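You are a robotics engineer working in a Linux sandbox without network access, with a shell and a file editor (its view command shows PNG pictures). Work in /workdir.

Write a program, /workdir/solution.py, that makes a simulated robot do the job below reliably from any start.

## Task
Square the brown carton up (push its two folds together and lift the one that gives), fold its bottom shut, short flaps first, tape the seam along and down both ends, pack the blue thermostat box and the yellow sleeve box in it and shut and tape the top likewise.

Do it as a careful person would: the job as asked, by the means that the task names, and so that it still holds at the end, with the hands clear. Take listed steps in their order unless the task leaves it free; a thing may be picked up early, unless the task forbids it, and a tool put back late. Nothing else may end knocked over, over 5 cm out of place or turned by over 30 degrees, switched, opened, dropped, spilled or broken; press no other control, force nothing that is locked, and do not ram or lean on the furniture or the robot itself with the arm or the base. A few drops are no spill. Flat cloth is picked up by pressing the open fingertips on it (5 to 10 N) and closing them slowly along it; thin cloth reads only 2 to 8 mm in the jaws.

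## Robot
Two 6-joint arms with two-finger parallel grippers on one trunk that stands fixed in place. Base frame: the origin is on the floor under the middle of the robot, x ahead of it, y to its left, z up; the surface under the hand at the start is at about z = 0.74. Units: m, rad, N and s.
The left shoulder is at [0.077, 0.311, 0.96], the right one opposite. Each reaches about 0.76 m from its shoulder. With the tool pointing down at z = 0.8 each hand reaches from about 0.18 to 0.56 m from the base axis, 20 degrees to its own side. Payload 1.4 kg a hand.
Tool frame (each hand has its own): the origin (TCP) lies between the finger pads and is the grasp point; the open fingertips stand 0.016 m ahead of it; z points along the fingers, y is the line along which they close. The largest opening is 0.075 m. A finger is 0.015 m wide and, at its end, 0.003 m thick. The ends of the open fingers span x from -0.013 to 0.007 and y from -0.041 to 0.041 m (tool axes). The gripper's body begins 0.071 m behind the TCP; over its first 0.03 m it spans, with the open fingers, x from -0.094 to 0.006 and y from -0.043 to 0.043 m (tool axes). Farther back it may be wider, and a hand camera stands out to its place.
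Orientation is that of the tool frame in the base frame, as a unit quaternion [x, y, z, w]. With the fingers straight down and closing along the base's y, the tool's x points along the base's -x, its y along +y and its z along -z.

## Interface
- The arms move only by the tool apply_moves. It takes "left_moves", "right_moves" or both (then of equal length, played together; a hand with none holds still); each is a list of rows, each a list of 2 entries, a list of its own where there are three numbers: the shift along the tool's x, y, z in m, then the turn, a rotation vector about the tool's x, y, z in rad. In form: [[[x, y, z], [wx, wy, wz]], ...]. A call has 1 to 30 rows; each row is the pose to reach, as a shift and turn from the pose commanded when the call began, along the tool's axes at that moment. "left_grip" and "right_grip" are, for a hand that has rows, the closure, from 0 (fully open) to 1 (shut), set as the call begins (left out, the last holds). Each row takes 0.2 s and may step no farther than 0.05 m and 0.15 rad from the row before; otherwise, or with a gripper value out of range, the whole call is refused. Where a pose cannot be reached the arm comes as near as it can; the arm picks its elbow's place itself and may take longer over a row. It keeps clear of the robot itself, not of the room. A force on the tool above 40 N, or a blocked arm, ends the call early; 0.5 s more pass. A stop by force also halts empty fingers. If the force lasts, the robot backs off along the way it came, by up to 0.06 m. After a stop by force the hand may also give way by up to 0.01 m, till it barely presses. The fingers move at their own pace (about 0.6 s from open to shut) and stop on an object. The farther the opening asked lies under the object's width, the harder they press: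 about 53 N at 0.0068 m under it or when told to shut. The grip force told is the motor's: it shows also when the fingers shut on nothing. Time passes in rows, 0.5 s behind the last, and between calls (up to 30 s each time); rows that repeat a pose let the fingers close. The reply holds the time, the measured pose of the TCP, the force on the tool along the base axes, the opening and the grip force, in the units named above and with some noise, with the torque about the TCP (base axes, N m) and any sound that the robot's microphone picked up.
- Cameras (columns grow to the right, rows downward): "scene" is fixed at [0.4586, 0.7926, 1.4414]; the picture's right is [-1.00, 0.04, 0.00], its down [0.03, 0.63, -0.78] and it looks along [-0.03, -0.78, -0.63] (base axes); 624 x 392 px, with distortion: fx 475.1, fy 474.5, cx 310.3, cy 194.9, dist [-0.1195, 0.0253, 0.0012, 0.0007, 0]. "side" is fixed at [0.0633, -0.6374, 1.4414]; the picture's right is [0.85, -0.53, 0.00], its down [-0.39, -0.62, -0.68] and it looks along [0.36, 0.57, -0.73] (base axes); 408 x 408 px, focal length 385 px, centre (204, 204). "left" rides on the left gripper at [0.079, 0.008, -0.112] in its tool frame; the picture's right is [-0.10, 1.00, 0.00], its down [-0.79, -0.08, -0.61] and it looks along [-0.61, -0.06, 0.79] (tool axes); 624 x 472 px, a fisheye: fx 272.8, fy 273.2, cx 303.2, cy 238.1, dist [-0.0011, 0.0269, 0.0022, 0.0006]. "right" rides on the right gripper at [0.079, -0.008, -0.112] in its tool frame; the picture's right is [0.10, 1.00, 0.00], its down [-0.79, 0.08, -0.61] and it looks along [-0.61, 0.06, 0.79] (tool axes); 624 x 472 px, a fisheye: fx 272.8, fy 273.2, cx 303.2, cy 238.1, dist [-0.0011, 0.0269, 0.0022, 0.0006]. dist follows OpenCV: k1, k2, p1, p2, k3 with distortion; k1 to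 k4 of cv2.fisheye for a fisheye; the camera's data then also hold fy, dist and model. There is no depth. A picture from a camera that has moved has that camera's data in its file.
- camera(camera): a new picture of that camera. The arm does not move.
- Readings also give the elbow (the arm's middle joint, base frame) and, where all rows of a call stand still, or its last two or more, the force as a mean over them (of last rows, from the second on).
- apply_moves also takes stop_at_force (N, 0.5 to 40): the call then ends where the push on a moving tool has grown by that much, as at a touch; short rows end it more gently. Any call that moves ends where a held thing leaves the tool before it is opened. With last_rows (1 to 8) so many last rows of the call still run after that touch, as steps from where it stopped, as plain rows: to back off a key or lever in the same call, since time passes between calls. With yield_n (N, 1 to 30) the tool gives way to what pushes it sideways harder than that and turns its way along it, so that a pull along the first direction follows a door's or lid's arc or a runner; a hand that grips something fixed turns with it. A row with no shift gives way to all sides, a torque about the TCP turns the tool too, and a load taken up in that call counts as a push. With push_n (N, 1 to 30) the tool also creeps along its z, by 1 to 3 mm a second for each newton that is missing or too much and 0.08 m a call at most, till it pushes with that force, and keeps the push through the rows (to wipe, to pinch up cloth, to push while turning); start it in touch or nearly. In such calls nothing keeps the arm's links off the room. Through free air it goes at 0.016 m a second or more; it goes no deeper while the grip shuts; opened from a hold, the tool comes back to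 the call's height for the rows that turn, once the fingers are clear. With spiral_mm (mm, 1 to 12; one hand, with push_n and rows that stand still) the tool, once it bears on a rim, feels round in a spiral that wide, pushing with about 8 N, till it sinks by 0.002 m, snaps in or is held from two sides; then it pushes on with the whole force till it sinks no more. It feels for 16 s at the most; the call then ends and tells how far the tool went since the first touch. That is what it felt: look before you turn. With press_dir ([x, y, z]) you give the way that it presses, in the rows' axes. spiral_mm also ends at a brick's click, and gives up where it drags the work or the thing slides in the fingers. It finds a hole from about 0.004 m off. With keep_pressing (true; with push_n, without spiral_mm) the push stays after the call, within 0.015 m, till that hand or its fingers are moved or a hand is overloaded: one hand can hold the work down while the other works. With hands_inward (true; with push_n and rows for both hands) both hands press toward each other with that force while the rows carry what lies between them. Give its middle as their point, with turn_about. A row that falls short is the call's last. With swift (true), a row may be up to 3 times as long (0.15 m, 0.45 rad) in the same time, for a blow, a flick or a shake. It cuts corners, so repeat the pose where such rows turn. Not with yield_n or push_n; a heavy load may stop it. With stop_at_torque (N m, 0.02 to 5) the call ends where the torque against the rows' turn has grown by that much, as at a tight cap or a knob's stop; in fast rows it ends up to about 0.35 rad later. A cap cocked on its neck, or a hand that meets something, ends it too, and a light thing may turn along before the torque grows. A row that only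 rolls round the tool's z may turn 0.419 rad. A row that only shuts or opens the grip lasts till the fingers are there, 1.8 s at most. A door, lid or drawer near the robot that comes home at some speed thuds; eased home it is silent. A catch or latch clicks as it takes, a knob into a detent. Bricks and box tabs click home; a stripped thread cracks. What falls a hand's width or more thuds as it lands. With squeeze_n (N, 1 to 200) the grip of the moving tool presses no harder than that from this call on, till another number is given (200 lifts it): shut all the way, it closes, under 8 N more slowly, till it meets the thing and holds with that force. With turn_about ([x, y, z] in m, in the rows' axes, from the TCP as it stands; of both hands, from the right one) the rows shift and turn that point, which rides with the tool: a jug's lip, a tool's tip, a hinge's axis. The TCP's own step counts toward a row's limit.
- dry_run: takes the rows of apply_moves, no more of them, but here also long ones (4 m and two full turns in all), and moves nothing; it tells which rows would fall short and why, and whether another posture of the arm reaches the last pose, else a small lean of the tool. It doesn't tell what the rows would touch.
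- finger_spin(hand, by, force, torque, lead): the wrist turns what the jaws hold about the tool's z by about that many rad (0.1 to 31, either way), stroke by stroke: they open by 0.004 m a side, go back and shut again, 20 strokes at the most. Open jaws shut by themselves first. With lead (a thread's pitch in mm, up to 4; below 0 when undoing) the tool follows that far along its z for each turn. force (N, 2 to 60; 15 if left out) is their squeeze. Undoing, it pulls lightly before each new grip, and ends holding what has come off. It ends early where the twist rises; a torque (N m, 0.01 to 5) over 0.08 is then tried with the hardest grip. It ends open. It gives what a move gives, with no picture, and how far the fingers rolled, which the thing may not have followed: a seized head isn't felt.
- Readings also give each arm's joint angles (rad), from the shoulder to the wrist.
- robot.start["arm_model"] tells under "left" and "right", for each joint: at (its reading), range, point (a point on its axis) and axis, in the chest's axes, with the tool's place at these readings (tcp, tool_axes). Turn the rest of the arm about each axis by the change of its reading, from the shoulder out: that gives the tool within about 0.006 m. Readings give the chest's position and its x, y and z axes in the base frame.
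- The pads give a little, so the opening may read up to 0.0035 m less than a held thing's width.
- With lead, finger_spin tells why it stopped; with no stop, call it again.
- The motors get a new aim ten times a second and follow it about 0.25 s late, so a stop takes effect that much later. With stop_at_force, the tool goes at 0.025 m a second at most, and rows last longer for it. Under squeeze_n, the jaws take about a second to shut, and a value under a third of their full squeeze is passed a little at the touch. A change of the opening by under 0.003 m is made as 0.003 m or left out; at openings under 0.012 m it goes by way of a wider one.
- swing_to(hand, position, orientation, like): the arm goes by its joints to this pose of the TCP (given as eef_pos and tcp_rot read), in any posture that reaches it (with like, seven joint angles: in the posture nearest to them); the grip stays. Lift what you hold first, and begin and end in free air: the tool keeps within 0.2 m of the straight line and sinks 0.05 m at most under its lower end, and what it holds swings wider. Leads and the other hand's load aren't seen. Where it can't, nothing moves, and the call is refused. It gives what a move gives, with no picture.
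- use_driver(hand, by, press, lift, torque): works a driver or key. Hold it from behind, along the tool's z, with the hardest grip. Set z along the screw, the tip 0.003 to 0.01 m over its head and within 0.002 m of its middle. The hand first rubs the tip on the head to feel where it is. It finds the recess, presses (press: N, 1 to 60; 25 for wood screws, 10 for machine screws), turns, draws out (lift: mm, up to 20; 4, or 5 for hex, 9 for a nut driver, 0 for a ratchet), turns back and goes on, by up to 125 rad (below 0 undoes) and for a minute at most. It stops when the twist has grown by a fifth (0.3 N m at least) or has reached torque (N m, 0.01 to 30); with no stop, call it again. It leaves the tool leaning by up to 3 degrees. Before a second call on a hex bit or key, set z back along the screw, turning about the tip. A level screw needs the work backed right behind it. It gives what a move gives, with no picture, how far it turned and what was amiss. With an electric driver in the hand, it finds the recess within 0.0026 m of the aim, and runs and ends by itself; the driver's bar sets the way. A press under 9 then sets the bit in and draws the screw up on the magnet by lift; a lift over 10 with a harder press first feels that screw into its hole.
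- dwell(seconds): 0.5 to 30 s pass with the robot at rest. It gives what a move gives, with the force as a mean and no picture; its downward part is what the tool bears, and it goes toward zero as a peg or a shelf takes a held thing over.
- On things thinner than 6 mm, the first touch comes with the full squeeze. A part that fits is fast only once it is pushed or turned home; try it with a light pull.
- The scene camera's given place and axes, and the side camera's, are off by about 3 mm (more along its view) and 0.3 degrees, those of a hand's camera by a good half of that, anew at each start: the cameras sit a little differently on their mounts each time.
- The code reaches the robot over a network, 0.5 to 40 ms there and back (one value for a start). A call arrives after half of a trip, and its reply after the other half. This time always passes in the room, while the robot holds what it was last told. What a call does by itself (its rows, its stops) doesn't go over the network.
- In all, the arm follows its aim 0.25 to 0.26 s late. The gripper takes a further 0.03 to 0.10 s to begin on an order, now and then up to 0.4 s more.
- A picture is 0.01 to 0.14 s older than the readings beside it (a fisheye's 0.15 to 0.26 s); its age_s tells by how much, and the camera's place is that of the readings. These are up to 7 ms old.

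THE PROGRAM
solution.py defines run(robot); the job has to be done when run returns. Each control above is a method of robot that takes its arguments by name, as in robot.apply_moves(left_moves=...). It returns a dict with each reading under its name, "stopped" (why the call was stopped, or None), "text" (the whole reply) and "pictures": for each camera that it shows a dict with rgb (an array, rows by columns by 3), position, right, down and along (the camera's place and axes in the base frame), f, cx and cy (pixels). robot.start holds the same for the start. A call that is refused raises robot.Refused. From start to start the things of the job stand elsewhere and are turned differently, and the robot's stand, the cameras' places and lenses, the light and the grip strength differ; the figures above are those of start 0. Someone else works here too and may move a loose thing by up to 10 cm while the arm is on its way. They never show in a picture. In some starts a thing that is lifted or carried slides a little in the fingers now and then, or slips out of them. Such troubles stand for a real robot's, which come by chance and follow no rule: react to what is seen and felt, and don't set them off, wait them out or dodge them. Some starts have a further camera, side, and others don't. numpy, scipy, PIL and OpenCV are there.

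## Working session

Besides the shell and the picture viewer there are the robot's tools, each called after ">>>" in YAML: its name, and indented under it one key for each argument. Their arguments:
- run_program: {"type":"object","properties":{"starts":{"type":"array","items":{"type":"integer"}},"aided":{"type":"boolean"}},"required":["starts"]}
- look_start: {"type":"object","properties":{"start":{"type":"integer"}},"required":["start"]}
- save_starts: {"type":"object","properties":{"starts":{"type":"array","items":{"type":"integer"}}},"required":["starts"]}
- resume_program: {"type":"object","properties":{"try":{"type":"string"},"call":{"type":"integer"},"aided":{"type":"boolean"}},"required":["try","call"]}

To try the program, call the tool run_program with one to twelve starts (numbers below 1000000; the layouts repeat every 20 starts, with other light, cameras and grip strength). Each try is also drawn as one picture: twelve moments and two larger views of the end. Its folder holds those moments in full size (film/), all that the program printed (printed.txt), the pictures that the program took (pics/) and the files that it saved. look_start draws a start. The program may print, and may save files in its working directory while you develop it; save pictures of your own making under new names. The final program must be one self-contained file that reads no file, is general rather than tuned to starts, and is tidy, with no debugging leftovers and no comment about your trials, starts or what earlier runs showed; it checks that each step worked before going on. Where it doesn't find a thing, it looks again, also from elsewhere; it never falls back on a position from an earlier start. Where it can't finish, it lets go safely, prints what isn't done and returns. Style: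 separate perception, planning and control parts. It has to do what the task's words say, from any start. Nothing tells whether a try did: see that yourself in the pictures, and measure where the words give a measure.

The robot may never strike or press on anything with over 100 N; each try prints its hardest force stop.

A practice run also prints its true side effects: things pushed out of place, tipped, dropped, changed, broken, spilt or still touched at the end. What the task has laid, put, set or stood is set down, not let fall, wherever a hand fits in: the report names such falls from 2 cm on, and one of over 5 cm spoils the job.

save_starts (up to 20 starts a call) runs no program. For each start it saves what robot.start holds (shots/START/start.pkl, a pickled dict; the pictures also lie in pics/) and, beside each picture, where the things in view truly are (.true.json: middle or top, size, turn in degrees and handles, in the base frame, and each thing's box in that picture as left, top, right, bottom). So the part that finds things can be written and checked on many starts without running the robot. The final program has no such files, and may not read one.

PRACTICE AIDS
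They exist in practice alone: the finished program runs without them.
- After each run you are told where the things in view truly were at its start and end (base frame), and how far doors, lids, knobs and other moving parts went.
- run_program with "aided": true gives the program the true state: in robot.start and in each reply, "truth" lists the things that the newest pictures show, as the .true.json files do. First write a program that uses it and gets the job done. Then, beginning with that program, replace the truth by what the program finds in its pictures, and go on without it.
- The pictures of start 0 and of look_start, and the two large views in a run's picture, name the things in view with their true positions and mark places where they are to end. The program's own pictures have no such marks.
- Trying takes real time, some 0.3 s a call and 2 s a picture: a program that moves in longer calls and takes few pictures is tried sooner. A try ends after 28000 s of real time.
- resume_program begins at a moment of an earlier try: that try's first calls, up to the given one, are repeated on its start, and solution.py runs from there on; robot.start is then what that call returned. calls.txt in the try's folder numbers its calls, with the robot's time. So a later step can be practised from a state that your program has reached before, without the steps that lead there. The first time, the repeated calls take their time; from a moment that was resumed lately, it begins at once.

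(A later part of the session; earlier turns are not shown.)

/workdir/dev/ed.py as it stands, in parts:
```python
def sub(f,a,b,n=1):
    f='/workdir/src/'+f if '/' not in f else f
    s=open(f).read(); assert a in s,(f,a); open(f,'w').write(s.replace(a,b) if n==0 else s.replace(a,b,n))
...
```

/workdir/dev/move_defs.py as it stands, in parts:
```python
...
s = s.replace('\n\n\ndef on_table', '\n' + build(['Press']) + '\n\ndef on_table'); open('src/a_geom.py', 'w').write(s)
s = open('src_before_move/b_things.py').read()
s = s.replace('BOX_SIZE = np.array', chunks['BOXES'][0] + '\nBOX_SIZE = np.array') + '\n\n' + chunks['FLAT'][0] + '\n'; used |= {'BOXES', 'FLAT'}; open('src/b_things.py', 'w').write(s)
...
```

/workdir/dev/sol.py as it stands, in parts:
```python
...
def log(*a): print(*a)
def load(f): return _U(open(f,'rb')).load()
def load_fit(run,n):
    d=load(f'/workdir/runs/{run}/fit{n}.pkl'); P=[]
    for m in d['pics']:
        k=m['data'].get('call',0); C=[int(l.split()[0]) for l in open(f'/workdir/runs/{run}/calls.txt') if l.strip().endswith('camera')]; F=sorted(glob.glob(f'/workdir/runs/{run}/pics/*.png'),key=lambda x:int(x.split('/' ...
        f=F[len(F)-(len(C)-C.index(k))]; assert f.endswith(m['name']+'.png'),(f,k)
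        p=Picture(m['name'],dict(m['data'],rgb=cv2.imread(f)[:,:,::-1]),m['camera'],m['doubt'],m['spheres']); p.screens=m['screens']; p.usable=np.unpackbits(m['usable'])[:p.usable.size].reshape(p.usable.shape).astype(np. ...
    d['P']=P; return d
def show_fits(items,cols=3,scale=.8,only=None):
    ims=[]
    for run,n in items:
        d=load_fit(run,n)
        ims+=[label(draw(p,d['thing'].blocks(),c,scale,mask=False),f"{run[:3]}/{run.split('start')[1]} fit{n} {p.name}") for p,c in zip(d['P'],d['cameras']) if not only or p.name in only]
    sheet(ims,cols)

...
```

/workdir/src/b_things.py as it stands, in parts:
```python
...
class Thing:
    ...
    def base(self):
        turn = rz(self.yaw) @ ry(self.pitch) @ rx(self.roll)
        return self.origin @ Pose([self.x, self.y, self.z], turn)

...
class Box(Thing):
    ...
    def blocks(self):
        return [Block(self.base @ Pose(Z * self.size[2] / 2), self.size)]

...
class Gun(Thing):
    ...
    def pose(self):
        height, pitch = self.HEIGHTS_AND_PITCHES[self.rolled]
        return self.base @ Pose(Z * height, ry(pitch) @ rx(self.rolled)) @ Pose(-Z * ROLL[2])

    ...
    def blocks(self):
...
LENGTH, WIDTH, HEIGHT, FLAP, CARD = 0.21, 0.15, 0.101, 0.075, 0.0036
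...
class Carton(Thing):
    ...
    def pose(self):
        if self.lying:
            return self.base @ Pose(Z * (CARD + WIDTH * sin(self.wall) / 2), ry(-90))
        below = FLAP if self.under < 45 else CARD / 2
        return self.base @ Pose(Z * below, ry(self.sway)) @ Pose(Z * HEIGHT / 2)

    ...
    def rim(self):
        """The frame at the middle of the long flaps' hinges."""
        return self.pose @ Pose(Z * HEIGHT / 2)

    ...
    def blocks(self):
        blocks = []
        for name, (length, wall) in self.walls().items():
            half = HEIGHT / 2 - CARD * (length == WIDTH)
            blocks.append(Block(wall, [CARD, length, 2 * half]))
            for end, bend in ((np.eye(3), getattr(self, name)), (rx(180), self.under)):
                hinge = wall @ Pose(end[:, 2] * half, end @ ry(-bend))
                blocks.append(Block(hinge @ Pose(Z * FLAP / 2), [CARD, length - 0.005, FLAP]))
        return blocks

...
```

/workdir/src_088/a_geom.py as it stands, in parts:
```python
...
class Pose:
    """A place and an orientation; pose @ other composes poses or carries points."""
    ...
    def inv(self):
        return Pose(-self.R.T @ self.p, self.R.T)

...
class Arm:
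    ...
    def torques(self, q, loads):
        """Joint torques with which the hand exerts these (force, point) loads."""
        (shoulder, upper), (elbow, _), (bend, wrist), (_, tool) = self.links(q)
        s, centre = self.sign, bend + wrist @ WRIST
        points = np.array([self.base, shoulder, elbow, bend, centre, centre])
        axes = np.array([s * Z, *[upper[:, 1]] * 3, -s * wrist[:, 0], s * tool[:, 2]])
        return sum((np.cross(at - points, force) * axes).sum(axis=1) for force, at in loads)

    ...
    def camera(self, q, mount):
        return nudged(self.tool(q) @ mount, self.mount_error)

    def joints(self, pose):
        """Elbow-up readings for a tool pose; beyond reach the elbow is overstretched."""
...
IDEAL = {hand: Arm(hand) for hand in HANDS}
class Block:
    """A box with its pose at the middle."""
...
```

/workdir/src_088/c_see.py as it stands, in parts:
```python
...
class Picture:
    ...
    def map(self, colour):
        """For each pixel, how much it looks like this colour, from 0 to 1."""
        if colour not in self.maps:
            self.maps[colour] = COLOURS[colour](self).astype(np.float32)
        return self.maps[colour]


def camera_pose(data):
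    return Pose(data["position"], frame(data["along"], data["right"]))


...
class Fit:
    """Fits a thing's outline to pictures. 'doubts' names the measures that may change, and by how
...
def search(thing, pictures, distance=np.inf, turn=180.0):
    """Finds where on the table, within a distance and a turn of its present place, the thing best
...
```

```bash
cd /workdir && python3 - <<'E'
import glob,re
for r in sorted(glob.glob('/workdir/runs/0[89]*/log.txt')):
    L=open(r).read().split('\n')
    for i,l in enumerate(L):
        if l.startswith('held'):
            a=next((x for x in L[i::-1] if x.startswith('#') and 'carton' in x),None); b=next((x for x in L[i:] if x.startswith('#') and 'carton' in x),None)
            if not a or not b: continue
            g=lambda l,k: float(re.search(' '+k+r'=(\S+)',l)[1])
            e=re.findall(r' [lr]\[([^\]]*)\]',b)
            if not e: continue
            e=[int(v) for v in e[0].split()]
            mv=[round((g(b,k)-g(a,k))*1e3) for k in 'xy']
            if max(map(abs,e[:2]))>3 or max(map(abs,mv))>7: print(r.split('/')[3],b.split()[2],g(b,'q'),'moved',mv,'err',e[:2], re.findall(r'(?:sc|le|ri)\d+/\d+',b))
E
grep -c "^held" runs/0[89]*/log.txt | awk -F: '{s+=$2} END {print s}'; sed -n '/^class Fit/,/^class Calibration/p' src/c_see.py; cat dev/sol.py | cut -c1-220
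```

```text
081_start12 fit36 0.7 moved [-4, 8] err [-6, 11] ['sc21/25', 'le74/116', 'ri30/37']
081_start12 fit63 0.85 moved [-11, 3] err [-5, 6] ['sc12/12', 'le89/111', 'ri23/23']
081_start12 fit72 0.84 moved [-8, -5] err [-5, 1] ['sc47/47', 'le80/110', 'ri33/34']
081_start16 fit36 0.84 moved [-2, 6] err [0, 4] ['sc18/18', 'le89/113', 'ri31/33']
081_start16 fit64 1.0 moved [-11, 1] err [-2, 2] ['sc13/13', 'le109/109', 'ri0/0']
081_start17 fit43 0.81 moved [1, 8] err [-1, 8] ['sc26/27', 'le89/119', 'ri27/29']
081_start17 fit70 1.0 moved [-10, 0] err [-2, 5] ['sc21/21', 'le108/108', 'ri0/0']
081_start7 fit41 0.81 moved [-2, 8] err [-3, 9] ['sc15/15', 'le86/114', 'ri33/36']
081_start7 fit68 0.99 moved [-10, 1] err [-1, 4] ['sc10/10', 'le107/108', 'ri25/25']
086_start13 fit63 0.97 moved [-9, 1] err [-5, 4] ['sc53/57', 'le107/108', 'ri0/0']
086_start13 fit75 0.88 moved [-6, -3] err [-6, 1] ['sc51/55', 'le88/103', 'ri22/26']
086_start14 fit37 0.8 moved [-1, 6] err [0, 7] ['sc15/15', 'le88/119', 'ri30/32']
086_start14 fit64 0.99 moved [-12, 1] err [-2, 5] ['sc18/18', 'le108/109', 'ri0/0']
086_start15 fit36 0.76 moved [-3, 7] err [-4, 8] ['sc12/12', 'le81/116', 'ri30/33']
086_start15 fit63 0.99 moved [-11, -1] err [-2, 4] ['sc7/8', 'le108/108', 'ri26/27']
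086_start18 fit36 0.79 moved [1, 5] err [2, 9] ['sc30/30', 'le84/121', 'ri27/28']
086_start18 fit63 0.95 moved [-2, 2] err [2, 5] ['sc47/54', 'le103/103', 'ri11/12']
086_start19 fit38 0.79 moved [0, 6] err [-2, 5] ['sc32/32', 'le83/118', 'ri32/35']
086_start19 fit65 0.98 moved [-9, 0] err [-2, 3] ['sc14/14', 'le105/108', 'ri24/24']
086_start2 fit66 0.99 moved [-10, 1] err [-1, 1] ['sc5/6', 'le108/108', 'ri0/0']
086_start8 fit40 0.78 moved [0, 8] err [-1, 5] ['sc13/17', 'le82/110', 'ri31/34']
086_start8 fit67 0.98 moved [-11, 2] err [-2, 2] ['sc10/12', 'le108/108', 'ri0/0']
088_start1102 fit55 0.73 moved [-12, -6] err [-1, 2] ['sc43/57', 'le90/124', 'ri0/0']
088_start1102 fit98 1.0 moved [-11, 0] err [-2, 1] ['sc64/64', 'le111/111', 'ri0/0']
088_start1108 fit55 0.66 moved [-11, -4] err [1, 2] ['sc13/13', 'le79/127', 'ri18/26']
088_start1110 fit37 0.76 moved [-2, 12] err [-5, 13] ['sc14/14', 'le81/120', 'ri31/31']
088_start1111 fit35 0.85 moved [-2, 3] err [-2, 5] ['sc24/29', 'le97/115', 'ri31/35']
088_start1111 fit55 0.88 moved [-2, 3] err [-2, 4] ['sc19/19', 'le102/118', 'ri0/0']
088_start1111 fit90 0.99 moved [-8, 0] err [-3, 4] ['sc22/22', 'le108/108', 'ri68/71']
088_start1116 fit74 0.97 moved [-11, 1] err [-1, 2] ['sc13/13', 'le102/106', 'ri0/0']
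088_start1117 fit83 0.76 moved [-10, 21] err [-9, 16] ['sc5/15', 'le88/108', 'ri0/0']
089_start1107 fit44 0.82 moved [-2, 6] err [-2, 5] ['sc30/31', 'le80/113', 'ri40/40']
089_start1122 fit52 0.87 moved [-1, 4] err [1, 4] ['sc15/15', 'le95/113', 'ri16/17']
089_start1122 fit80 0.97 moved [-11, 0] err [-1, 1] ['sc30/30', 'le105/109', 'ri0/0']
089_start1125 fit37 0.57 moved [3, 9] err [1, 8] ['sc4/9', 'le67/122', 'ri11/13']
089_start1125 fit43 0.59 moved [10, 16] err [3, 8] ['sc5/10', 'le61/106', 'ri12/16']
092_start1130 fit39 0.78 moved [2, 9] err [-3, 8] ['sc31/33', 'le85/120', 'ri19/20']
092_start1130 fit67 0.97 moved [-10, -2] err [-2, 2] ['sc41/41', 'le105/108', 'ri32/34']
092_start1131 fit37 0.93 moved [-1, 3] err [1, 4] ['sc46/46', 'le102/114', 'ri27/29']
092_start1132 fit48 0.61 moved [-13, -12] err [0, 0] ['sc46/52', 'le76/143', 'ri10/20']
092_start1132 fit76 0.92 moved [-11, -1] err [-1, 1] ['sc46/46', 'le96/111', 'ri21/21']
092_start1133 fit43 0.69 moved [-5, 16] err [-5, 17] ['sc8/8', 'le77/119', 'ri24/32']
092_start1133 fit51 0.69 moved [3, 7] err [1, 5] ['sc14/14', 'le68/118', 'ri30/31']
092_start1133 fit81 0.99 moved [-10, 1] err [-2, 6] ['sc9/9', 'le107/108', 'ri0/0']
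092_start1134 fit36 0.89 moved [-1, 4] err [1, 5] ['sc12/12', 'le100/117', 'ri29/29']
092_start1134 fit63 1.0 moved [-10, 2] err [0, 5] ['sc10/10', 'le110/110', 'ri0/0']
092_start1135 fit64 1.0 moved [-9, 1] err [-1, 2] ['sc8/8', 'le108/108', 'ri0/0']
092_start1136 fit38 0.89 moved [1, 6] err [2, 6] ['sc46/46', 'le96/117', 'ri29/29']
092_start1137 fit71 0.99 moved [-9, 0] err [-3, 0] ['sc8/8', 'le110/111', 'ri0/0']
092_start1138 fit33 0.76 moved [0, 5] err [1, 8] ['sc18/18', 'le76/112', 'ri30/33']
092_start1138 fit39 0.77 moved [4, 6] err [1, 6] ['sc8/8', 'le65/98', 'ri41/42']
092_start1138 fit67 0.98 moved [-8, 1] err [1, 4] ['sc61/63', 'le105/106', 'ri6/7']
092_start1139 fit36 0.75 moved [-1, 3] err [-5, 3] ['sc28/38', 'le80/118', 'ri35/35']
092_start1139 fit63 0.97 moved [-11, 1] err [-6, 1] ['sc28/28', 'le104/109', 'ri25/25']
092_start1142 fit36 0.8 moved [-2, 4] err [0, 5] ['sc11/13', 'le90/113', 'ri0/0']
092_start1142 fit63 0.99 moved [-11, 1] err [-1, 1] ['sc34/34', 'le107/108', 'ri0/0']
092_start1149 fit64 0.98 moved [-10, 1] err [-4, 2] ['sc10/10', 'le109/109', 'ri16/19']
71
class Fit:
    """Fits a thing's outline to pictures. 'doubts' names the measures that may change, and by how
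    much; each camera may shift within its own doubt.

    Afterward: thing, cameras, errors (of the measures), for each picture the edge samples that are
    'seen' and that 'match' an edge of the thing's colour, and the 'quality', their ratio over all.
    """

    EDGE_NOISE = 2.5
    further_doubts = ()

    def __init__(self, thing, doubts, pictures, reaches=(16, 10, 6, 4)):
        self.guess, self.names, self.pictures = thing, list(doubts), pictures
        self.scale = np.concatenate([list(doubts.values()), self.further_doubts]
                                    + [np.repeat(p.doubt, 3) for p in pictures])
        state = np.zeros(len(self.scale))
        for reach in reaches:
            edges = self._measure(state, reach)
            state = self._solve(state, edges, reach)
        self.thing, self.cameras = self._thing(state), self._cameras(state)
        errors = np.sqrt(np.diag(np.linalg.inv(self.information))) * self.scale
        self.errors = dict(zip(self.names, errors))
        misses = self._misses(self.thing.blocks(), self.cameras, edges)
        self.match = np.array([(np.abs(miss) < 2.5).sum() for miss in misses])
        self.quality = self.match.sum() / max(self.seen.sum(), 1)

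    def _thing(self, state):
        return self.guess.but(**{name: getattr(self.guess, name) + change
                                 for name, change in zip(self.names, state * self.scale)})

    def _mounted_cameras(self, further):
        return [picture.camera for picture in self.pictures]

    def _cameras(self, state):
        further, shifts = np.split((state * self.scale)[len(self.names):],
                                   [len(self.further_doubts)])
        return [nudged(camera, shift)
                for camera, shift in zip(self._mounted_cameras(further), shifts.reshape(-1, 6))]

    def _measure(self, state, reach):
        blocks, edges, seen = self._thing(state).blocks(), [], []
        for picture, camera in zip(self.pictures, self._cameras(state)):
            numbers, spots, outward = outline(picture, camera, blocks)
            points = place_spots(blocks, numbers, spots)
            planes, found = find_edges(picture, camera, self.guess.colour, points, outward, reach)
            edges.append((numbers[found], spots[found], planes[found]))
            seen.append(len(found))
        self.seen = np.array(seen)
        return edges

    def _misses(self, blocks, cameras, edges):
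        """For each picture, how many pixels each sample lies off its edge."""
        misses = []
        for picture, camera, (numbers, spots, planes) in zip(self.pictures, cameras, edges):
            sights = unit(place_spots(blocks, numbers, spots) - camera.p) @ camera.R
            misses.append((sights * planes).sum(axis=1) * picture.focal[0])
        return misses

    def _solve(self, state, edges, reach):
        blocks, cameras = self._thing(state).blocks(), self._cameras(state)
        misses, slopes = np.concatenate(self._misses(blocks, cameras, edges)), []
        for k, varied in enumerate(state + np.eye(len(state)) * 0.01):
            scene = (self._thing(varied).blocks(), cameras) if k < len(self.names) else (
                blocks, self._cameras(varied))
            slopes.append((np.concatenate(self._misses(*scene, edges)) - misses) / 0.01)
        slopes, change = np.array(slopes), np.zeros(len(state))
        for width in np.geomspace(2 * reach, max(reach / 3, 1.5), 8):
            weights = 1 / (1 + ((misses + change @ slopes) / width) ** 2) ** 2
            weighted = slopes * weights / self.EDGE_NOISE ** 2
            self.information = weighted @ slopes.T + np.eye(len(state))
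            change = -np.linalg.solve(self.information, weighted @ misses + state)
        return state + change


class Calibration(Fit):
# loads the built solution for offline use:  exec(open('/workdir/dev/sol.py').read())
import os,pickle,glob,json,time
os.makedirs('/tmp/w',exist_ok=True); os.chdir('/tmp/w')
exec(compile(open('/workdir/solution.py').read(),'/workdir/solution.py','exec'))
_s=open('/workdir/dev/lib.py').read(); exec(_s[_s.index('def rq('):])
def log(*a): print(*a)
def load(f): return _U(open(f,'rb')).load()
def load_fit(run,n):
    d=load(f'/workdir/runs/{run}/fit{n}.pkl'); P=[]
    for m in d['pics']:
        k=m['data'].get('call',0); C=[int(l.split()[0]) for l in open(f'/workdir/runs/{run}/calls.txt') if l.strip().endswith('camera')]; F=sorted(glob.glob(f'/workdir/runs/{run}/pics/*.png'),key=lambda x:int(x.split('/'
        f=F[len(F)-(len(C)-C.index(k))]; assert f.endswith(m['name']+'.png'),(f,k)
        p=Picture(m['name'],dict(m['data'],rgb=cv2.imread(f)[:,:,::-1]),m['camera'],m['doubt'],m['spheres']); p.screens=m['screens']; p.usable=np.unpackbits(m['usable'])[:p.usable.size].reshape(p.usable.shape).astype(np.
    d['P']=P; return d
def show_fits(items,cols=3,scale=.8,only=None):
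    ims=[]
    for run,n in items:
        d=load_fit(run,n)
        ims+=[label(draw(p,d['thing'].blocks(),c,scale,mask=False),f"{run[:3]}/{run.split('start')[1]} fit{n} {p.name}") for p,c in zip(d['P'],d['cameras']) if not only or p.name in only]
    sheet(ims,cols)

def why(rooms, ways):
    B=[]
    for h,way in ways.items():
        r=rooms[h]; q=np.array([r.arm.joints(p) for p in way]); M=np.minimum(q-JOINT_LOW,JOINT_HIGH-q); i,j=np.unravel_index(M.argmin(),M.shape)
        C,R=r.arm.spheres(q,r.tool_spheres); B.append((C,R)); o=f'{h}: margin {M.min():.2f} (pose {i} joint {j})'
        G={'shelf':SHELF.distance(C)-R,'table':C[...,2]-TABLE+.025-R}
        Ci,Ri=r.true_and_reckoned(q)[1]; G['mastI']=MAST_ZONE.distance(Ci)-Ri; G['shelfI']=SHELF.distance(Ci)-Ri
        if r.blocks: G['blocks']=np.min([b.distance(C) for b in r.blocks],axis=0)-R
        for n,g in G.items(): i,j=np.unravel_index(g.argmin(),g.shape); o+=f' {n} {g.min():.3f} (p{i} s{j})'
        print(o)
    if len(B)==2:
        (a,ra),(b,rb)=B; d=np.linalg.norm(a[:,:,None]-b[:,None],axis=-1)-ra[:,None]-rb; print('arms %.3f'%d.min(),np.unravel_index(d.argmin(),d.shape))

def tape_why(cell,carton):
    held = Gun(origin=Pose()).at(WORKING_GRASP.inv())
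    rooms = {"left": cell.room("left", ["carton"], 0.0, alone=True), "right": cell.room("right", ["carton"], 0.022, held, alone=True)}
    first = roller_way(carton, held, [WAITING, ONTO_FIRST_END[0], FIRST_HALF[-2]])
    last = roller_way(carton, held, [*SECOND_HALF[:2], SECOND_HALF[4], SECOND_HALF[-1], *CUTTING, *LEAVING])
    left = [holding(carton, 0.075)] + [holding(carton, 0)] * 2 + [keeping(carton, 0)] * len(last)
    why(rooms, {"left": left, "right": first + last})
    q={h:np.array([rooms[h].arm.joints(p) for p in w]) for h,w in {"left": left, "right": first + last}.items()}
    print('  between',rooms['left'].gap_to(q['left'],rooms['right'],q['right']))
def pic(run,k):
    C=[int(l.split()[0]) for l in open(f'/workdir/runs/{run}/calls.txt') if l.strip().endswith('camera')]; F=sorted(glob.glob(f'/workdir/runs/{run}/pics/*.png'),key=lambda x:int(x.split('/')[-1].split('_')[0]))
    return F[len(F)-(len(C)-C.index(k))]
```

```bash
cd /workdir && dev/sp <<'E'
show_fits([('092_start1133',43),('088_start1110',37)],cols=3,scale=.8)
E
sed -n '/^class Eyes/,$p' src/c_see.py; sed -n '/^class Arm/,/def joints/p' src/a_geom.py
```

```text
class Eyes:
    """Takes pictures and knows where their cameras are."""

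    def __init__(self, robot, body):
        self.robot, self.body = robot, body
        pictures = robot.start["pictures"]
        self.mounts = {hand: body.readings[hand].inv() @ camera_pose(pictures[hand])
                       for hand in HANDS}
        self.fixed = [name for name in pictures if name not in HANDS]

    def take(self, *names):
        return [self.develop(name, self.robot.camera(camera=name)["pictures"][name])
                for name in names]

    def develop(self, name, data):
        body = self.body
        spheres = [np.concatenate(part)
                   for part in zip(*[body.spheres(hand) for hand in HANDS if hand != name])]
        if name not in HANDS:
            return Picture(name, data, camera_pose(data), (0.003, 0.3), spheres)
        arm, mount = body.arms[name], self.mounts[name]
        q = IDEAL[name].joints(camera_pose(data) @ mount.inv())
        doubt = (0.005, 3.0) if arm is IDEAL[name] else (0.002, 0.4)
        picture = Picture(name, data, arm.camera(q, mount), doubt, spheres)
        picture.hide_gripper(arm.tool(q), body.opening[name])
        picture.joints, picture.mount = q, mount
        return picture


def card_colour(p):
    return ramp(p.warm, 0.17, 0.37) * ramp(np.abs(p.green - 0.045), 0.2, 0.12)


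def red_colour(p):
    return ramp(-p.green, 0.1, 0.26) * ramp(p.warm, 0.15, 0.3)


def filled(colour):
    """A colour map with the white labels inside its patches filled in."""
    mask = cv2.dilate((colour > 0.5).astype(np.uint8), np.ones((3, 3)))
    hulls = np.zeros_like(mask)
    for contour in cv2.findContours(mask, cv2.RETR_EXTERNAL, cv2.CHAIN_APPROX_SIMPLE)[0]:
        cv2.fillConvexPoly(hulls, cv2.convexHull(contour), 1)
    return np.maximum(colour, cv2.erode(hulls, np.ones((3, 3))))


def blue_colour(p):
    return filled(ramp(-p.warm, 0.18, 0.45) * ramp(np.abs(p.green), 0.25, 0.15) * (p.light > 30))


def yellow_colour(p):
    return filled(ramp(p.warm, 0.18, 0.45) * ramp(p.green / np.maximum(p.warm, 0.3), 0.2, 0.27))


COLOURS = {"card": card_colour, "red": red_colour, "blue": blue_colour, "yellow": yellow_colour}
EDGE_SPACING = 7.0


def outline(picture, camera, blocks):
    """Samples of the blocks' common outline: block numbers, points in the blocks' own frames,
    and the directions, square to the line of sight, that lead out of the outline."""
    numbers, spots, outward = [], [], []
    for number, block in enumerate(blocks):
        eye = block.pose.inv() @ camera.p
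        for axis in range(3):
            i, j = (axis + 1) % 3, (axis + 2) % 3
            for a, b in ((1, 1), (1, -1), (-1, 1), (-1, -1)):
                if (a * eye[i] > block.half[i]) == (b * eye[j] > block.half[j]):
                    continue
                middle, along = np.zeros(3), np.eye(3)[axis]
                middle[[i, j]] = a * block.half[i], b * block.half[j]
                ends = unit([middle - eye + along * block.half[axis] * s for s in (1, -1)])
                count = int(np.linalg.norm(ends[0] - ends[1]) * picture.focal[0] / EDGE_SPACING)
                normal = unit(np.cross(along, middle - eye))
                normal = block.pose.R @ normal * np.sign(normal @ middle)
                for share in (np.arange(count) + 0.5) / max(count, 1):
                    numbers.append(number)
                    spots.append(middle + along * block.half[axis] * (2 * share - 1))
                    outward.append(normal)
    numbers, spots = np.array(numbers, int), np.reshape(spots, (-1, 3))
    outward = np.reshape(outward, (-1, 3))
    points = place_spots(blocks, numbers, spots)
    keep = picture.clear_view(points, camera)
    for pixels in (0.2, 3.0):
        beside = unit(points - camera.p) + outward * pixels / picture.focal[0]
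        keep &= np.isinf(cast(camera.p, beside, blocks))
    return numbers[keep], spots[keep], outward[keep]


def place_spots(blocks, numbers, spots):
    origins = np.array([block.pose.p for block in blocks])[numbers]
    rotations = np.array([block.pose.R for block in blocks])[numbers]
    return origins + np.einsum("nij,nj->ni", rotations, spots)


def find_edges(picture, camera, colour, points, outward, reach):
    """Looks along the outward directions for where the colour ends. Returns the normals, in the
    camera's frame, of the planes of sight through the edges, and which of them were found."""
    depth = 4
    steps = np.arange(-reach - depth, reach + depth + 1) / picture.focal[0]
    sight = unit(points - camera.p)
    uv = picture.project(camera.p + sight[:, None] + outward[:, None] * steps[:, None], camera)
    profile, usable = lookup(picture.map(colour), uv), lookup(picture.usable, uv) > 0.99
    windows = np.lib.stride_tricks.sliding_window_view(profile, 2 * depth + 1, axis=1)
    whole = np.lib.stride_tricks.sliding_window_view(usable, 2 * depth + 1, axis=1).all(axis=-1)
    drop = (windows[..., :depth].mean(axis=-1) - windows[..., depth + 1:].mean(axis=-1)) * whole
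    offsets = np.arange(-reach, reach + 1)
    best = np.argmax(drop - 0.25 * np.abs(offsets) / reach, axis=1)
    rows = np.arange(len(best))
    window = windows[rows, best]
    inner, outer = window[:, :2].mean(axis=1), window[:, -2:].mean(axis=1)
    share = np.clip((window - outer[:, None]) / np.maximum(inner - outer, 0.2)[:, None], 0, 1)
    angle = (offsets[best] + share.sum(axis=1) - depth - 0.5) / picture.focal[0]
    return unit(outward - sight * angle[:, None]) @ camera.R, drop[rows, best] > 0.5


class Fit:
    """Fits a thing's outline to pictures. 'doubts' names the measures that may change, and by how
    much; each camera may shift within its own doubt.

    Afterward: thing, cameras, errors (of the measures), for each picture the edge samples that are
    'seen' and that 'match' an edge of the thing's colour, and the 'quality', their ratio over all.
    """

    EDGE_NOISE = 2.5
    further_doubts = ()

    def __init__(self, thing, doubts, pictures, reaches=(16, 10, 6, 4)):
        self.guess, self.names, self.pictures = thing, list(doubts), pictures
        self.scale = np.concatenate([list(doubts.values()), self.further_doubts]
                                    + [np.repeat(p.doubt, 3) for p in pictures])
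        state = np.zeros(len(self.scale))
        for reach in reaches:
            edges = self._measure(state, reach)
            state = self._solve(state, edges, reach)
        self.thing, self.cameras = self._thing(state), self._cameras(state)
        errors = np.sqrt(np.diag(np.linalg.inv(self.information))) * self.scale
        self.errors = dict(zip(self.names, errors))
        misses = self._misses(self.thing.blocks(), self.cameras, edges)
        self.match = np.array([(np.abs(miss) < 2.5).sum() for miss in misses])
        self.quality = self.match.sum() / max(self.seen.sum(), 1)

    def _thing(self, state):
        return self.guess.but(**{name: getattr(self.guess, name) + change
                                 for name, change in zip(self.names, state * self.scale)})

    def _mounted_cameras(self, further):
        return [picture.camera for picture in self.pictures]

    def _cameras(self, state):
        further, shifts = np.split((state * self.scale)[len(self.names):],
                                   [len(self.further_doubts)])
        return [nudged(camera, shift)
                for camera, shift in zip(self._mounted_cameras(further), shifts.reshape(-1, 6))]

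    def _measure(self, state, reach):
        blocks, edges, seen = self._thing(state).blocks(), [], []
        for picture, camera in zip(self.pictures, self._cameras(state)):
            numbers, spots, outward = outline(picture, camera, blocks)
            points = place_spots(blocks, numbers, spots)
            planes, found = find_edges(picture, camera, self.guess.colour, points, outward, reach)
            edges.append((numbers[found], spots[found], planes[found]))
            seen.append(len(found))
        self.seen = np.array(seen)
        return edges

    def _misses(self, blocks, cameras, edges):
        """For each picture, how many pixels each sample lies off its edge."""
        misses = []
        for picture, camera, (numbers, spots, planes) in zip(self.pictures, cameras, edges):
            sights = unit(place_spots(blocks, numbers, spots) - camera.p) @ camera.R
            misses.append((sights * planes).sum(axis=1) * picture.focal[0])
        return misses

    def _solve(self, state, edges, reach):
        blocks, cameras = self._thing(state).blocks(), self._cameras(state)
        misses, slopes = np.concatenate(self._misses(blocks, cameras, edges)), []
        for k, varied in enumerate(state + np.eye(len(state)) * 0.01):
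            scene = (self._thing(varied).blocks(), cameras) if k < len(self.names) else (
                blocks, self._cameras(varied))
            slopes.append((np.concatenate(self._misses(*scene, edges)) - misses) / 0.01)
        slopes, change = np.array(slopes), np.zeros(len(state))
        for width in np.geomspace(2 * reach, max(reach / 3, 1.5), 8):
            weights = 1 / (1 + ((misses + change @ slopes) / width) ** 2) ** 2
            weighted = slopes * weights / self.EDGE_NOISE ** 2
            self.information = weighted @ slopes.T + np.eye(len(state))
            change = -np.linalg.solve(self.information, weighted @ misses + state)
        return state + change


class Calibration(Fit):
    """A fit that also finds one arm's errors, from its camera's pictures in several postures.
    Afterward 'arm' is the arm as it truly stands."""

    further_doubts = ARM_DOUBTS

    def __init__(self, hand, thing, doubts, pictures):
        self.hand = hand
        super().__init__(thing, doubts, pictures, (44, 30, 18, 10, 6, 4))

    def _mounted_cameras(self, further):
        self.arm = Arm(self.hand, further)
        return [self.arm.camera(p.joints, p.mount) if p.name == self.hand else p.camera
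                for p in self.pictures]


def search(thing, pictures, distance=np.inf, turn=180.0):
    """Finds where on the table, within a distance and a turn of its present place, the thing best
    covers pixels of its colour. Returns it and the share of its probes that agree, per picture."""
    points, signs = thing.probes()
    maps = [picture.evidence(thing.colour) for picture in pictures]
    rng = np.random.default_rng(0)

    def offsets(yaws):
        return points @ np.swapaxes(rz(yaws), -1, -2) + Z * (TABLE + thing.z)

    def allowed(places):
        x, y, yaw = places.T
        return places[(np.hypot(x - thing.x, y - thing.y) <= distance) & (np.abs(x - 0.52) < 0.36)
                      & (np.abs(y + 0.2) < 0.62) & (np.abs(wrap(yaw - thing.yaw)) <= turn)]

    def agreement(places):
        world = offsets(places[:, 2]) + (places * [1, 1, 0])[:, None]
        return np.array([(lookup(evidence, picture.project(world)) * signs).mean(axis=1)
                         for picture, evidence in zip(pictures, maps)])

    places = [np.array([[thing.x, thing.y, thing.yaw]])]
    for picture, evidence in zip(pictures, maps):
        pixels = np.argwhere(evidence > 0.3)[:, ::-1]
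        if len(pixels):
            yaws = thing.yaw + rng.uniform(-turn, turn, 8000)
            picks = rng.choice(np.flatnonzero(signs > 0), len(yaws))
            probes = offsets(yaws)[np.arange(len(yaws)), picks]
            spots = picture.on_level(rng.choice(pixels, len(yaws)), probes[:, 2]) - probes
            places.append(allowed(np.column_stack([spots[:, :2], yaws]))[:700])
    places = np.vstack(places)
    for spread in (1, 0.6, 0.3, 0.15):
        best = places[np.argsort(-agreement(places).sum(axis=0))[:int(60 * spread)]]
        scatter = rng.normal(size=(500, 3)) * spread * [0.015, 0.015, 8]
        places = np.vstack([best, allowed(rng.choice(best, 500) + scatter)])
    scores = agreement(places)
    best = np.argmax(scores.sum(axis=0))
    return thing.but(**dict(zip(("x", "y", "yaw"), places[best]))), scores[:, best]


def tape_contrast(carton, pictures, tail):
    """How much more orange than the card beside it the tape's track looks, at stations along the
    seam and so far down both ends. It is minus infinity where no picture shows a station."""
    ends = [((0, side * (LENGTH / 2 + CARD), -depth), side * Y)
            for side, depth in product((-1, 1), np.linspace(0.012, tail, 3))]
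    seam = [((0, y, CARD / 2), Z) for y in np.linspace(-0.095, 0.095, 11)]
    stations, normals = np.swapaxes(ends + seam, 0, 1)
    rim, best = carton.rim, -np.inf
    for picture, side in product(pictures, (1, -1)):
        tape, card = (rim @ (stations + side * across * X) for across in (0.01, 0.045))
        facing = (unit(picture.camera.p - tape) @ rim.R * normals).sum(axis=1) > 0.4
        seen = facing & picture.clear_view(tape) & picture.clear_view(card)
        warmth = lookup(smooth(picture.warm, 1.2), picture.project(np.array([tape, card])))
        best = np.maximum(best, np.where(seen, warmth[0] - warmth[1], -np.inf))
    return best
class Arm:
    """An arm's kinematics in terms of its readings. Without errors (see ARM_DOUBTS) it is the
    ideal arm that the robot itself reckons with; with them, the arm as it truly stands."""

    def __init__(self, hand, errors=None):
        self.hand, self.sign = hand, -SIDE[hand]
        self.base = np.array([0.06, 0.3 * SIDE[hand], 0.96])
        self.offsets, self.give, self.mount_error = np.zeros(6), np.zeros(6), np.zeros(6)
        if errors is not None:
            # The readings' place is true at the arm's home, whatever the joints' errors are.
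            home = Pose([0.35, 0.3 * SIDE[hand], 0.95], DOWN)
            q = self.joints(home)
            self.offsets, self.give, self.mount_error = errors[:6] * DEG, LINK_GIVE, errors[9:]
            self.base = self.base + home.p - self.tool(q).p + errors[6:9]

    def links(self, q):
        """Origins and rotations of upper arm, forearm, wrist and tool, for arrays of angles."""
        q, s = np.asarray(q, float) + self.offsets, self.sign
        waist = about(2, s * q[..., 0])
        upper = waist @ about(1, q[..., 1])
        fore = upper @ about(1, q[..., 2] - np.pi / 2)
        wrist = fore @ about(1, q[..., 3] - np.pi / 2)
        tool = wrist @ about(0, -s * (q[..., 4] - np.pi / 2)) @ about(2, -s * q[..., 5]) @ DOWN
        shoulder = self.base + 0.02 * waist[..., 0]
        elbow = shoulder + upper @ UPPER_ARM
        bend = elbow + fore @ FOREARM
        return (shoulder, upper), (elbow, fore), (bend, wrist), (
            bend + wrist @ WRIST + tool @ HAND, tool)

    def torques(self, q, loads):
        """Joint torques with which the hand exerts these (force, point) loads."""
        (shoulder, upper), (elbow, _), (bend, wrist), (_, tool) = self.links(q)
        s, centre = self.sign, bend + wrist @ WRIST
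        points = np.array([self.base, shoulder, elbow, bend, centre, centre])
        axes = np.array([s * Z, *[upper[:, 1]] * 3, -s * wrist[:, 0], s * tool[:, 2]])
        return sum((np.cross(at - points, force) * axes).sum(axis=1) for force, at in loads)

    def sag(self, q):
        """How far the links give under the arm's own weight."""
        if not self.give.any():
            return 0
        tcp, tool = self.links(q)[3]
        torques = self.torques(q, [(-7 * Z, tcp + tool @ [-0.04, 0, -0.095])])
        return self.give * torques * [0, 3.9, 1.7, 1.5, 1, 0]

    def tool(self, q):
        return Pose(*self.links(q + self.sag(q))[3])

    def camera(self, q, mount):
        return nudged(self.tool(q) @ mount, self.mount_error)

    def joints(self, pose):
```

View /workdir/v/a.png

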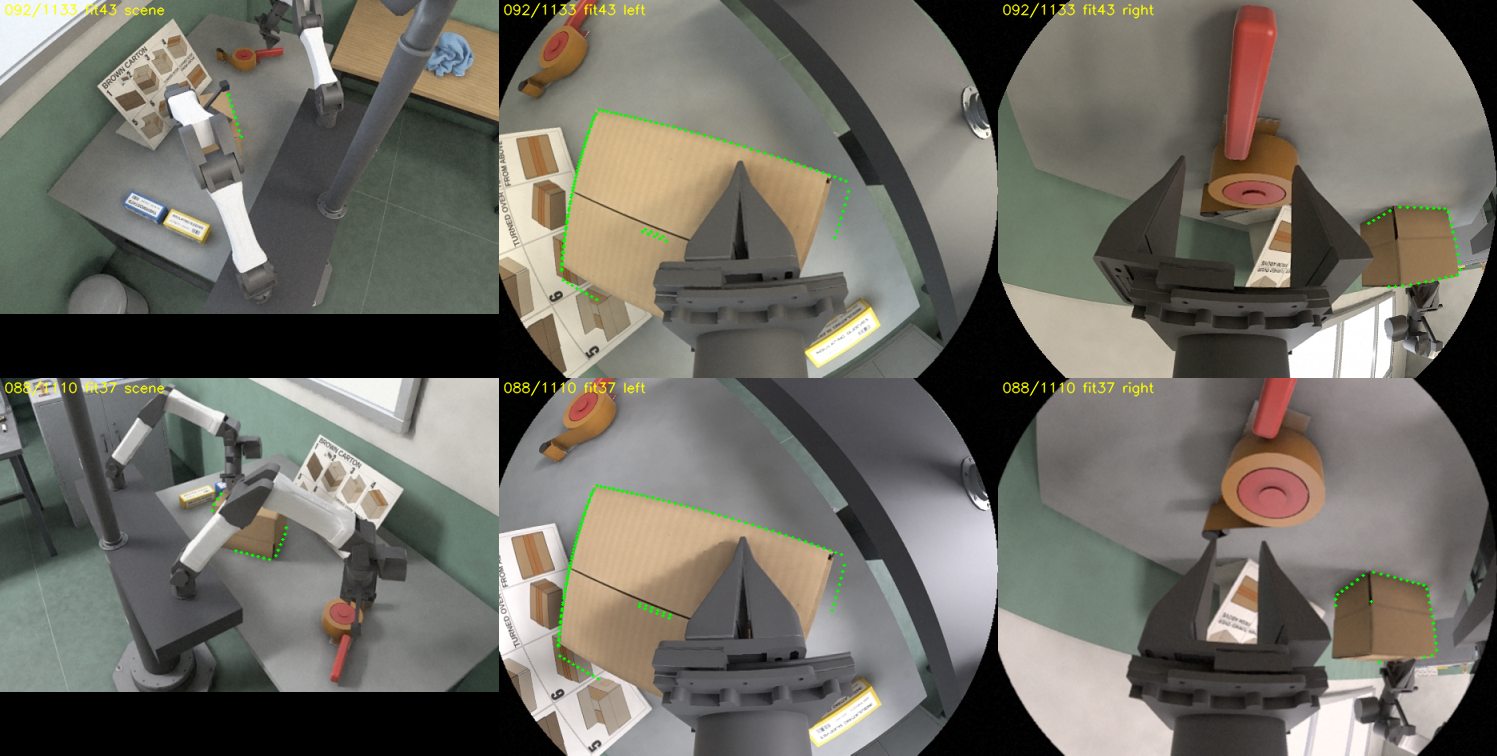

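```bash
cd /workdir && python3 - <<'E'
exec(open('dev/ed.py').read())
sub('b_things.py','''                blocks.append(Block(hinge @ Pose(Z * FLAP / 2), [CARD, length - 0.005, FLAP]))
''','''                reach = FLAP + CARD / 2 * (bend >= 90)
                blocks.append(Block(hinge @ Pose(Z * reach / 2), [CARD, length - 0.005, reach]))
''')
E
dev/build.sh -; grep -n "^LINK_GIVE\|^MOTOR_ST\|^CARRYING" src/*.py; sed -n '/^class Press/,/^class Block/p' src/a_geom.py; cat > /tmp/t1.py <<'E'
import re,sys
items=[]
for r in sorted(glob.glob('/workdir/runs/0[89]*/log.txt')):
    if r.split('/')[3][:3]<'086': continue
    L=open(r).read().split('\n')
    for i,l in enumerate(L):
        if l.startswith('held'):
            b=next((x for x in L[i:] if x.startswith('#') and 'carton' in x),None)
            if b: items.append((r.split('/')[3],int(b.split()[2][3:])))
res={}
for run,n in items:
    d=load_fit(run,n); cell=load(f'/workdir/runs/{run}/step9.pkl')[0]; arm=cell.body.arms['left']; mount=cell.eyes.mounts['left']
    T=d['truth']
    if not all(k in T for k in ('left wall','right wall')): continue
    true=np.mean([T[k]['centre'] for k in ('left wall','right wall')],axis=0)
    p=next(p for p in d['P'] if p.name=='left'); q=IDEAL['left'].joints(camera_pose(p.data)@mount.inv()); g=d['guess']
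    for name,f,doubt in (('plain',0,(.002,.4)),('wide',0,(.006,1.)),('load',13,(.002,.4)),('both',13,(.004,.8))):
        p.camera=arm.camera(q-arm.give*arm.torques(q,[(-f*Z,g.rim@[0,.06,0])]),mount); p.doubt=doubt
        fit=Fit(g,g.doubts,d['P']); e=(fit.thing.pose.p-true)@fit.thing.base.R*1e3
        res.setdefault((g.upright,name),[]).append([e[0],e[1],fit.quality*100,(fit.cameras[d['P'].index(p)].p-p.camera.p)[2]*1e3])
np.set_printoptions(precision=1)
for k in sorted(res): a=np.array(res[k]); print(k,len(a),'mean',a.mean(0),'sd',a.std(0),'max',np.abs(a).max(0)[:2],'minq',a[:,2].min().round())
E
dev/sp < /tmp/t1.py
```

```text
src/a_geom.py:154:MOTOR_STIFFNESS = np.array([120, 120, 120, 13, 13, 10])
src/a_geom.py:155:CARRYING_STIFFNESS = np.array([300, 300, 400, 14.5, 14.5, 9])
src/a_geom.py:156:LINK_GIVE = np.array([0, 0.05, 0.06, 0.35, 0.5, 0]) * DEG
class Press(Pose):
    """A pose in which the hand exerts a force at a point."""

    def __init__(self, pose, force, point):
        super().__init__(pose.p, pose.R)
        self.loads = [(np.array(force, float), np.array(point, float))]


def on_table(x, y, yaw, z=0.0):
    return Pose([x, y, TABLE + z], rz(yaw))


# An arm has six joints, counted without the fixed third reading.

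JOINT_LOW = np.array([-2.583, -1.535, 0.49, -1.535, 0.035, -2.059])
JOINT_HIGH = np.array([3.019, 2.059, 3.054, 1.535, 3.106, 2.059])
UPPER_ARM = np.array([0, 0, 0.264])
FOREARM = np.array([0.245, 0, 0.06])
WRIST = np.array([0, 0, -0.074])
HAND = np.array([0.044, 0, 0.1663])
FINGERTIP = np.array([0, 0, 0.016])
OPEN, AJAR = 0.075, 0.6
MOTOR_STIFFNESS = np.array([120, 120, 120, 13, 13, 10])
CARRYING_STIFFNESS = np.array([300, 300, 400, 14.5, 14.5, 9])
LINK_GIVE = np.array([0, 0.05, 0.06, 0.35, 0.5, 0]) * DEG
# How far an arm may truly be from its readings: joint angles, base, camera place, camera axes.
ARM_DOUBTS = np.array([0.5, 0.7, 0.6, 4, 1.6, 4] + [0.003] * 3 + [0.0017] * 3 + [0.2] * 3)


def row_of_spheres(a, b, count, radius):
    return [(*p, radius) for p in np.linspace(a, b, count)]


# The arm's bulk, as spheres (x, y, z, radius) in the frames of its links.
LINK_SPHERES = (
    np.array(row_of_spheres((0, 0, 0.05), UPPER_ARM, 5, 0.042)),
    np.array(row_of_spheres((0, 0.018, 0), (0.06, 0.018, 0.06), 2, 0.04)
             + row_of_spheres((0, -0.018, 0), (0.06, -0.018, 0.06), 2, 0.04)
             + row_of_spheres((0.1, 0, 0.06), FOREARM, 5, 0.034)),
    np.array(row_of_spheres((0, 0, 0), WRIST, 3, 0.037) + [(0.05, 0, -0.074, 0.03)]))
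BODY_SPHERES = np.array(
    [(x, y, -0.088, 0.021) for x in (-0.074, -0.044, -0.014) for y in (-0.024, 0.024)]
    + row_of_spheres((-0.044, 0, -0.12), (-0.044, 0, -0.175), 3, 0.033)
    + row_of_spheres((0.005, 0, -0.143), (0.055, 0, -0.132), 3, 0.009)
    + [(0.086, 0, -0.128, 0.021)])
FINGER_SPHERES = np.array([
    (0, 0.002, 0.009, 0.007), (-0.008, 0.006, -0.008, 0.011), (-0.008, 0.011, -0.03, 0.014),
    (-0.032, 0.011, -0.032, 0.013), (-0.011, 0.015, -0.055, 0.017),
    (-0.044, 0.015, -0.053, 0.017), (-0.078, 0.015, -0.056, 0.017)])


def hand_spheres(opening):
    finger = FINGER_SPHERES + [0, opening / 2, 0, 0]
    return np.vstack([finger, finger * [1, -1, 1, 1], BODY_SPHERES])


def nudged(pose, change):
    """A pose shifted (m) and turned (degrees) along its own axes."""
    return pose @ Pose(change[:3], from_rotvec(change[3:] * DEG))


def joint_margin(q):
    return np.minimum(q - JOINT_LOW, JOINT_HIGH - q).min(axis=-1)


class Arm:
    """An arm's kinematics in terms of its readings. Without errors (see ARM_DOUBTS) it is the
    ideal arm that the robot itself reckons with; with them, the arm as it truly stands."""

    def __init__(self, hand, errors=None):
        self.hand, self.sign = hand, -SIDE[hand]
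        self.base = np.array([0.06, 0.3 * SIDE[hand], 0.96])
        self.offsets, self.give, self.mount_error = np.zeros(6), np.zeros(6), np.zeros(6)
        if errors is not None:
            # The readings' place is true at the arm's home, whatever the joints' errors are.
            home = Pose([0.35, 0.3 * SIDE[hand], 0.95], DOWN)
            q = self.joints(home)
            self.offsets, self.give, self.mount_error = errors[:6] * DEG, LINK_GIVE, errors[9:]
            self.base = self.base + home.p - self.tool(q).p + errors[6:9]

    def links(self, q):
        """Origins and rotations of upper arm, forearm, wrist and tool, for arrays of angles."""
        q, s = np.asarray(q, float) + self.offsets, self.sign
        waist = about(2, s * q[..., 0])
        upper = waist @ about(1, q[..., 1])
        fore = upper @ about(1, q[..., 2] - np.pi / 2)
        wrist = fore @ about(1, q[..., 3] - np.pi / 2)
        tool = wrist @ about(0, -s * (q[..., 4] - np.pi / 2)) @ about(2, -s * q[..., 5]) @ DOWN
        shoulder = self.base + 0.02 * waist[..., 0]
        elbow = shoulder + upper @ UPPER_ARM
        bend = elbow + fore @ FOREARM
        return (shoulder, upper), (elbow, fore), (bend, wrist), (
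            bend + wrist @ WRIST + tool @ HAND, tool)

    def torques(self, q, loads):
        """Joint torques with which the hand exerts these (force, point) loads."""
        (shoulder, upper), (elbow, _), (bend, wrist), (_, tool) = self.links(q)
        s, centre = self.sign, bend + wrist @ WRIST
        points = np.array([self.base, shoulder, elbow, bend, centre, centre])
        axes = np.array([s * Z, *[upper[:, 1]] * 3, -s * wrist[:, 0], s * tool[:, 2]])
        return sum((np.cross(at - points, force) * axes).sum(axis=1) for force, at in loads)

    def sag(self, q):
        """How far the links give under the arm's own weight."""
        if not self.give.any():
            return 0
        tcp, tool = self.links(q)[3]
        torques = self.torques(q, [(-7 * Z, tcp + tool @ [-0.04, 0, -0.095])])
        return self.give * torques * [0, 3.9, 1.7, 1.5, 1, 0]

    def tool(self, q):
        return Pose(*self.links(q + self.sag(q))[3])

    def camera(self, q, mount):
        return nudged(self.tool(q) @ mount, self.mount_error)

    def joints(self, pose):
        """Elbow-up readings for a tool pose; beyond reach the elbow is overstretched."""
        centre = pose.p - pose.R @ HAND - self.base
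        waist = np.arctan2(centre[1], centre[0])
        M = about(2, -waist) @ pose.R @ DOWN
        pitch = np.arctan2(M[0, 2], M[2, 2])
        sway, roll = -np.arcsin(np.clip(M[1, 2], -1, 1)), np.arctan2(M[1, 0], M[1, 1])
        out = np.hypot(centre[0], centre[1]) - 0.02 - WRIST[2] * np.sin(pitch)
        up = centre[2] - WRIST[2] * np.cos(pitch)
        a, b = UPPER_ARM[2], np.linalg.norm(FOREARM)
        stretch = (out * out + up * up - a * a - b * b) / (2 * a * b)
        bend = np.arccos(np.clip(stretch, -1, 1)) - max(stretch - 1, 0)
        shoulder = np.arctan2(out, up) - np.arctan2(b * np.sin(bend), a + b * np.cos(bend))
        elbow, s = bend + np.arctan2(FOREARM[2], FOREARM[0]), self.sign
        q = np.array([s * waist, shoulder, elbow, pitch - shoulder - elbow + np.pi,
                      np.pi / 2 - s * sway, -s * roll]) - self.offsets
        return q - self.sag(q)

    def margin(self, q):
        """How far the joints are from their limits, in rad."""
        return np.minimum(joint_margin(q), joint_margin(q + self.offsets))

    def reach(self, pose):
        """Readings for a pose. At the end of a joint's range the tool leans to get to its place."""
        q = self.joints(pose)
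        if self.margin(q) > 0.02:
            return q
        low = JOINT_LOW + 0.02 + np.maximum(-self.offsets, 0)
        high = JOINT_HIGH - 0.02 - np.maximum(self.offsets, 0)

        def miss(q):
            tool = self.tool(q)
            return np.concatenate([tool.p - pose.p, 0.03 * to_rotvec(pose.R.T @ tool.R)])

        q = least_squares(miss, np.clip(q, low + 0.001, high - 0.001), bounds=(low, high)).x
        distance, angle = self.tool(q).apart(pose)
        if angle > 3: log("lean", self.hand, pose.p, distance, angle) #dev
        if distance > 0.015 or angle > 25:
            raise Trouble(f"a pose is out of the {self.hand} arm's reach")
        return q

    def spheres(self, q, tool_spheres):
        """Centres (..., n, 3) and radii (n) of the arm with the given spheres on its tool."""
        groups = LINK_SPHERES + (tool_spheres,)
        centres = [origin[..., None, :] + group[:, :3] @ np.swapaxes(R, -1, -2)
                   for (origin, R), group in zip(self.links(q), groups)]
        return np.concatenate(centres, axis=-2), np.concatenate([g[:, 3] for g in groups])


IDEAL = {hand: Arm(hand) for hand in HANDS}


class Block:
(False, 'both') 36 mean [ 1.1  0.9 91.   6.6] sd [2.2 1.9 8.3 1.8] max [5.8 5. ] minq 70.0
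(False, 'load') 36 mean [ 1.3  1.7 90.2  5.9] sd [2.2 1.7 8.9 1.9] max [6.1 5.9] minq 70.0
(False, 'plain') 36 mean [ 2.8  4.3 84.5  8.3] sd [2.3 3.3 9.4 2.7] max [ 7.6 17.4] minq 63.0
(False, 'wide') 36 mean [ 1.6  1.6 90.1 10.8] sd [2.6 2.5 9.2 2.7] max [7.6 8.5] minq 69.0
(True, 'both') 26 mean [-0.2  0.9 97.3  6.6] sd [2.2 2.  3.1 1.9] max [6. 5.] minq 87.0
(True, 'load') 26 mean [-0.9  1.5 97.5  6.4] sd [2.  1.7 2.9 1.7] max [5.4 5.2] minq 87.0
(True, 'plain') 26 mean [-0.2  3.8 96.9  9.9] sd [1.9 3.4 5.  2.3] max [ 4.4 18.6] minq 76.0
(True, 'wide') 26 mean [ 0.3  1.7 97.1 11.3] sd [2.5 2.2 3.  2.1] max [6.6 5.9] minq 87.0
```

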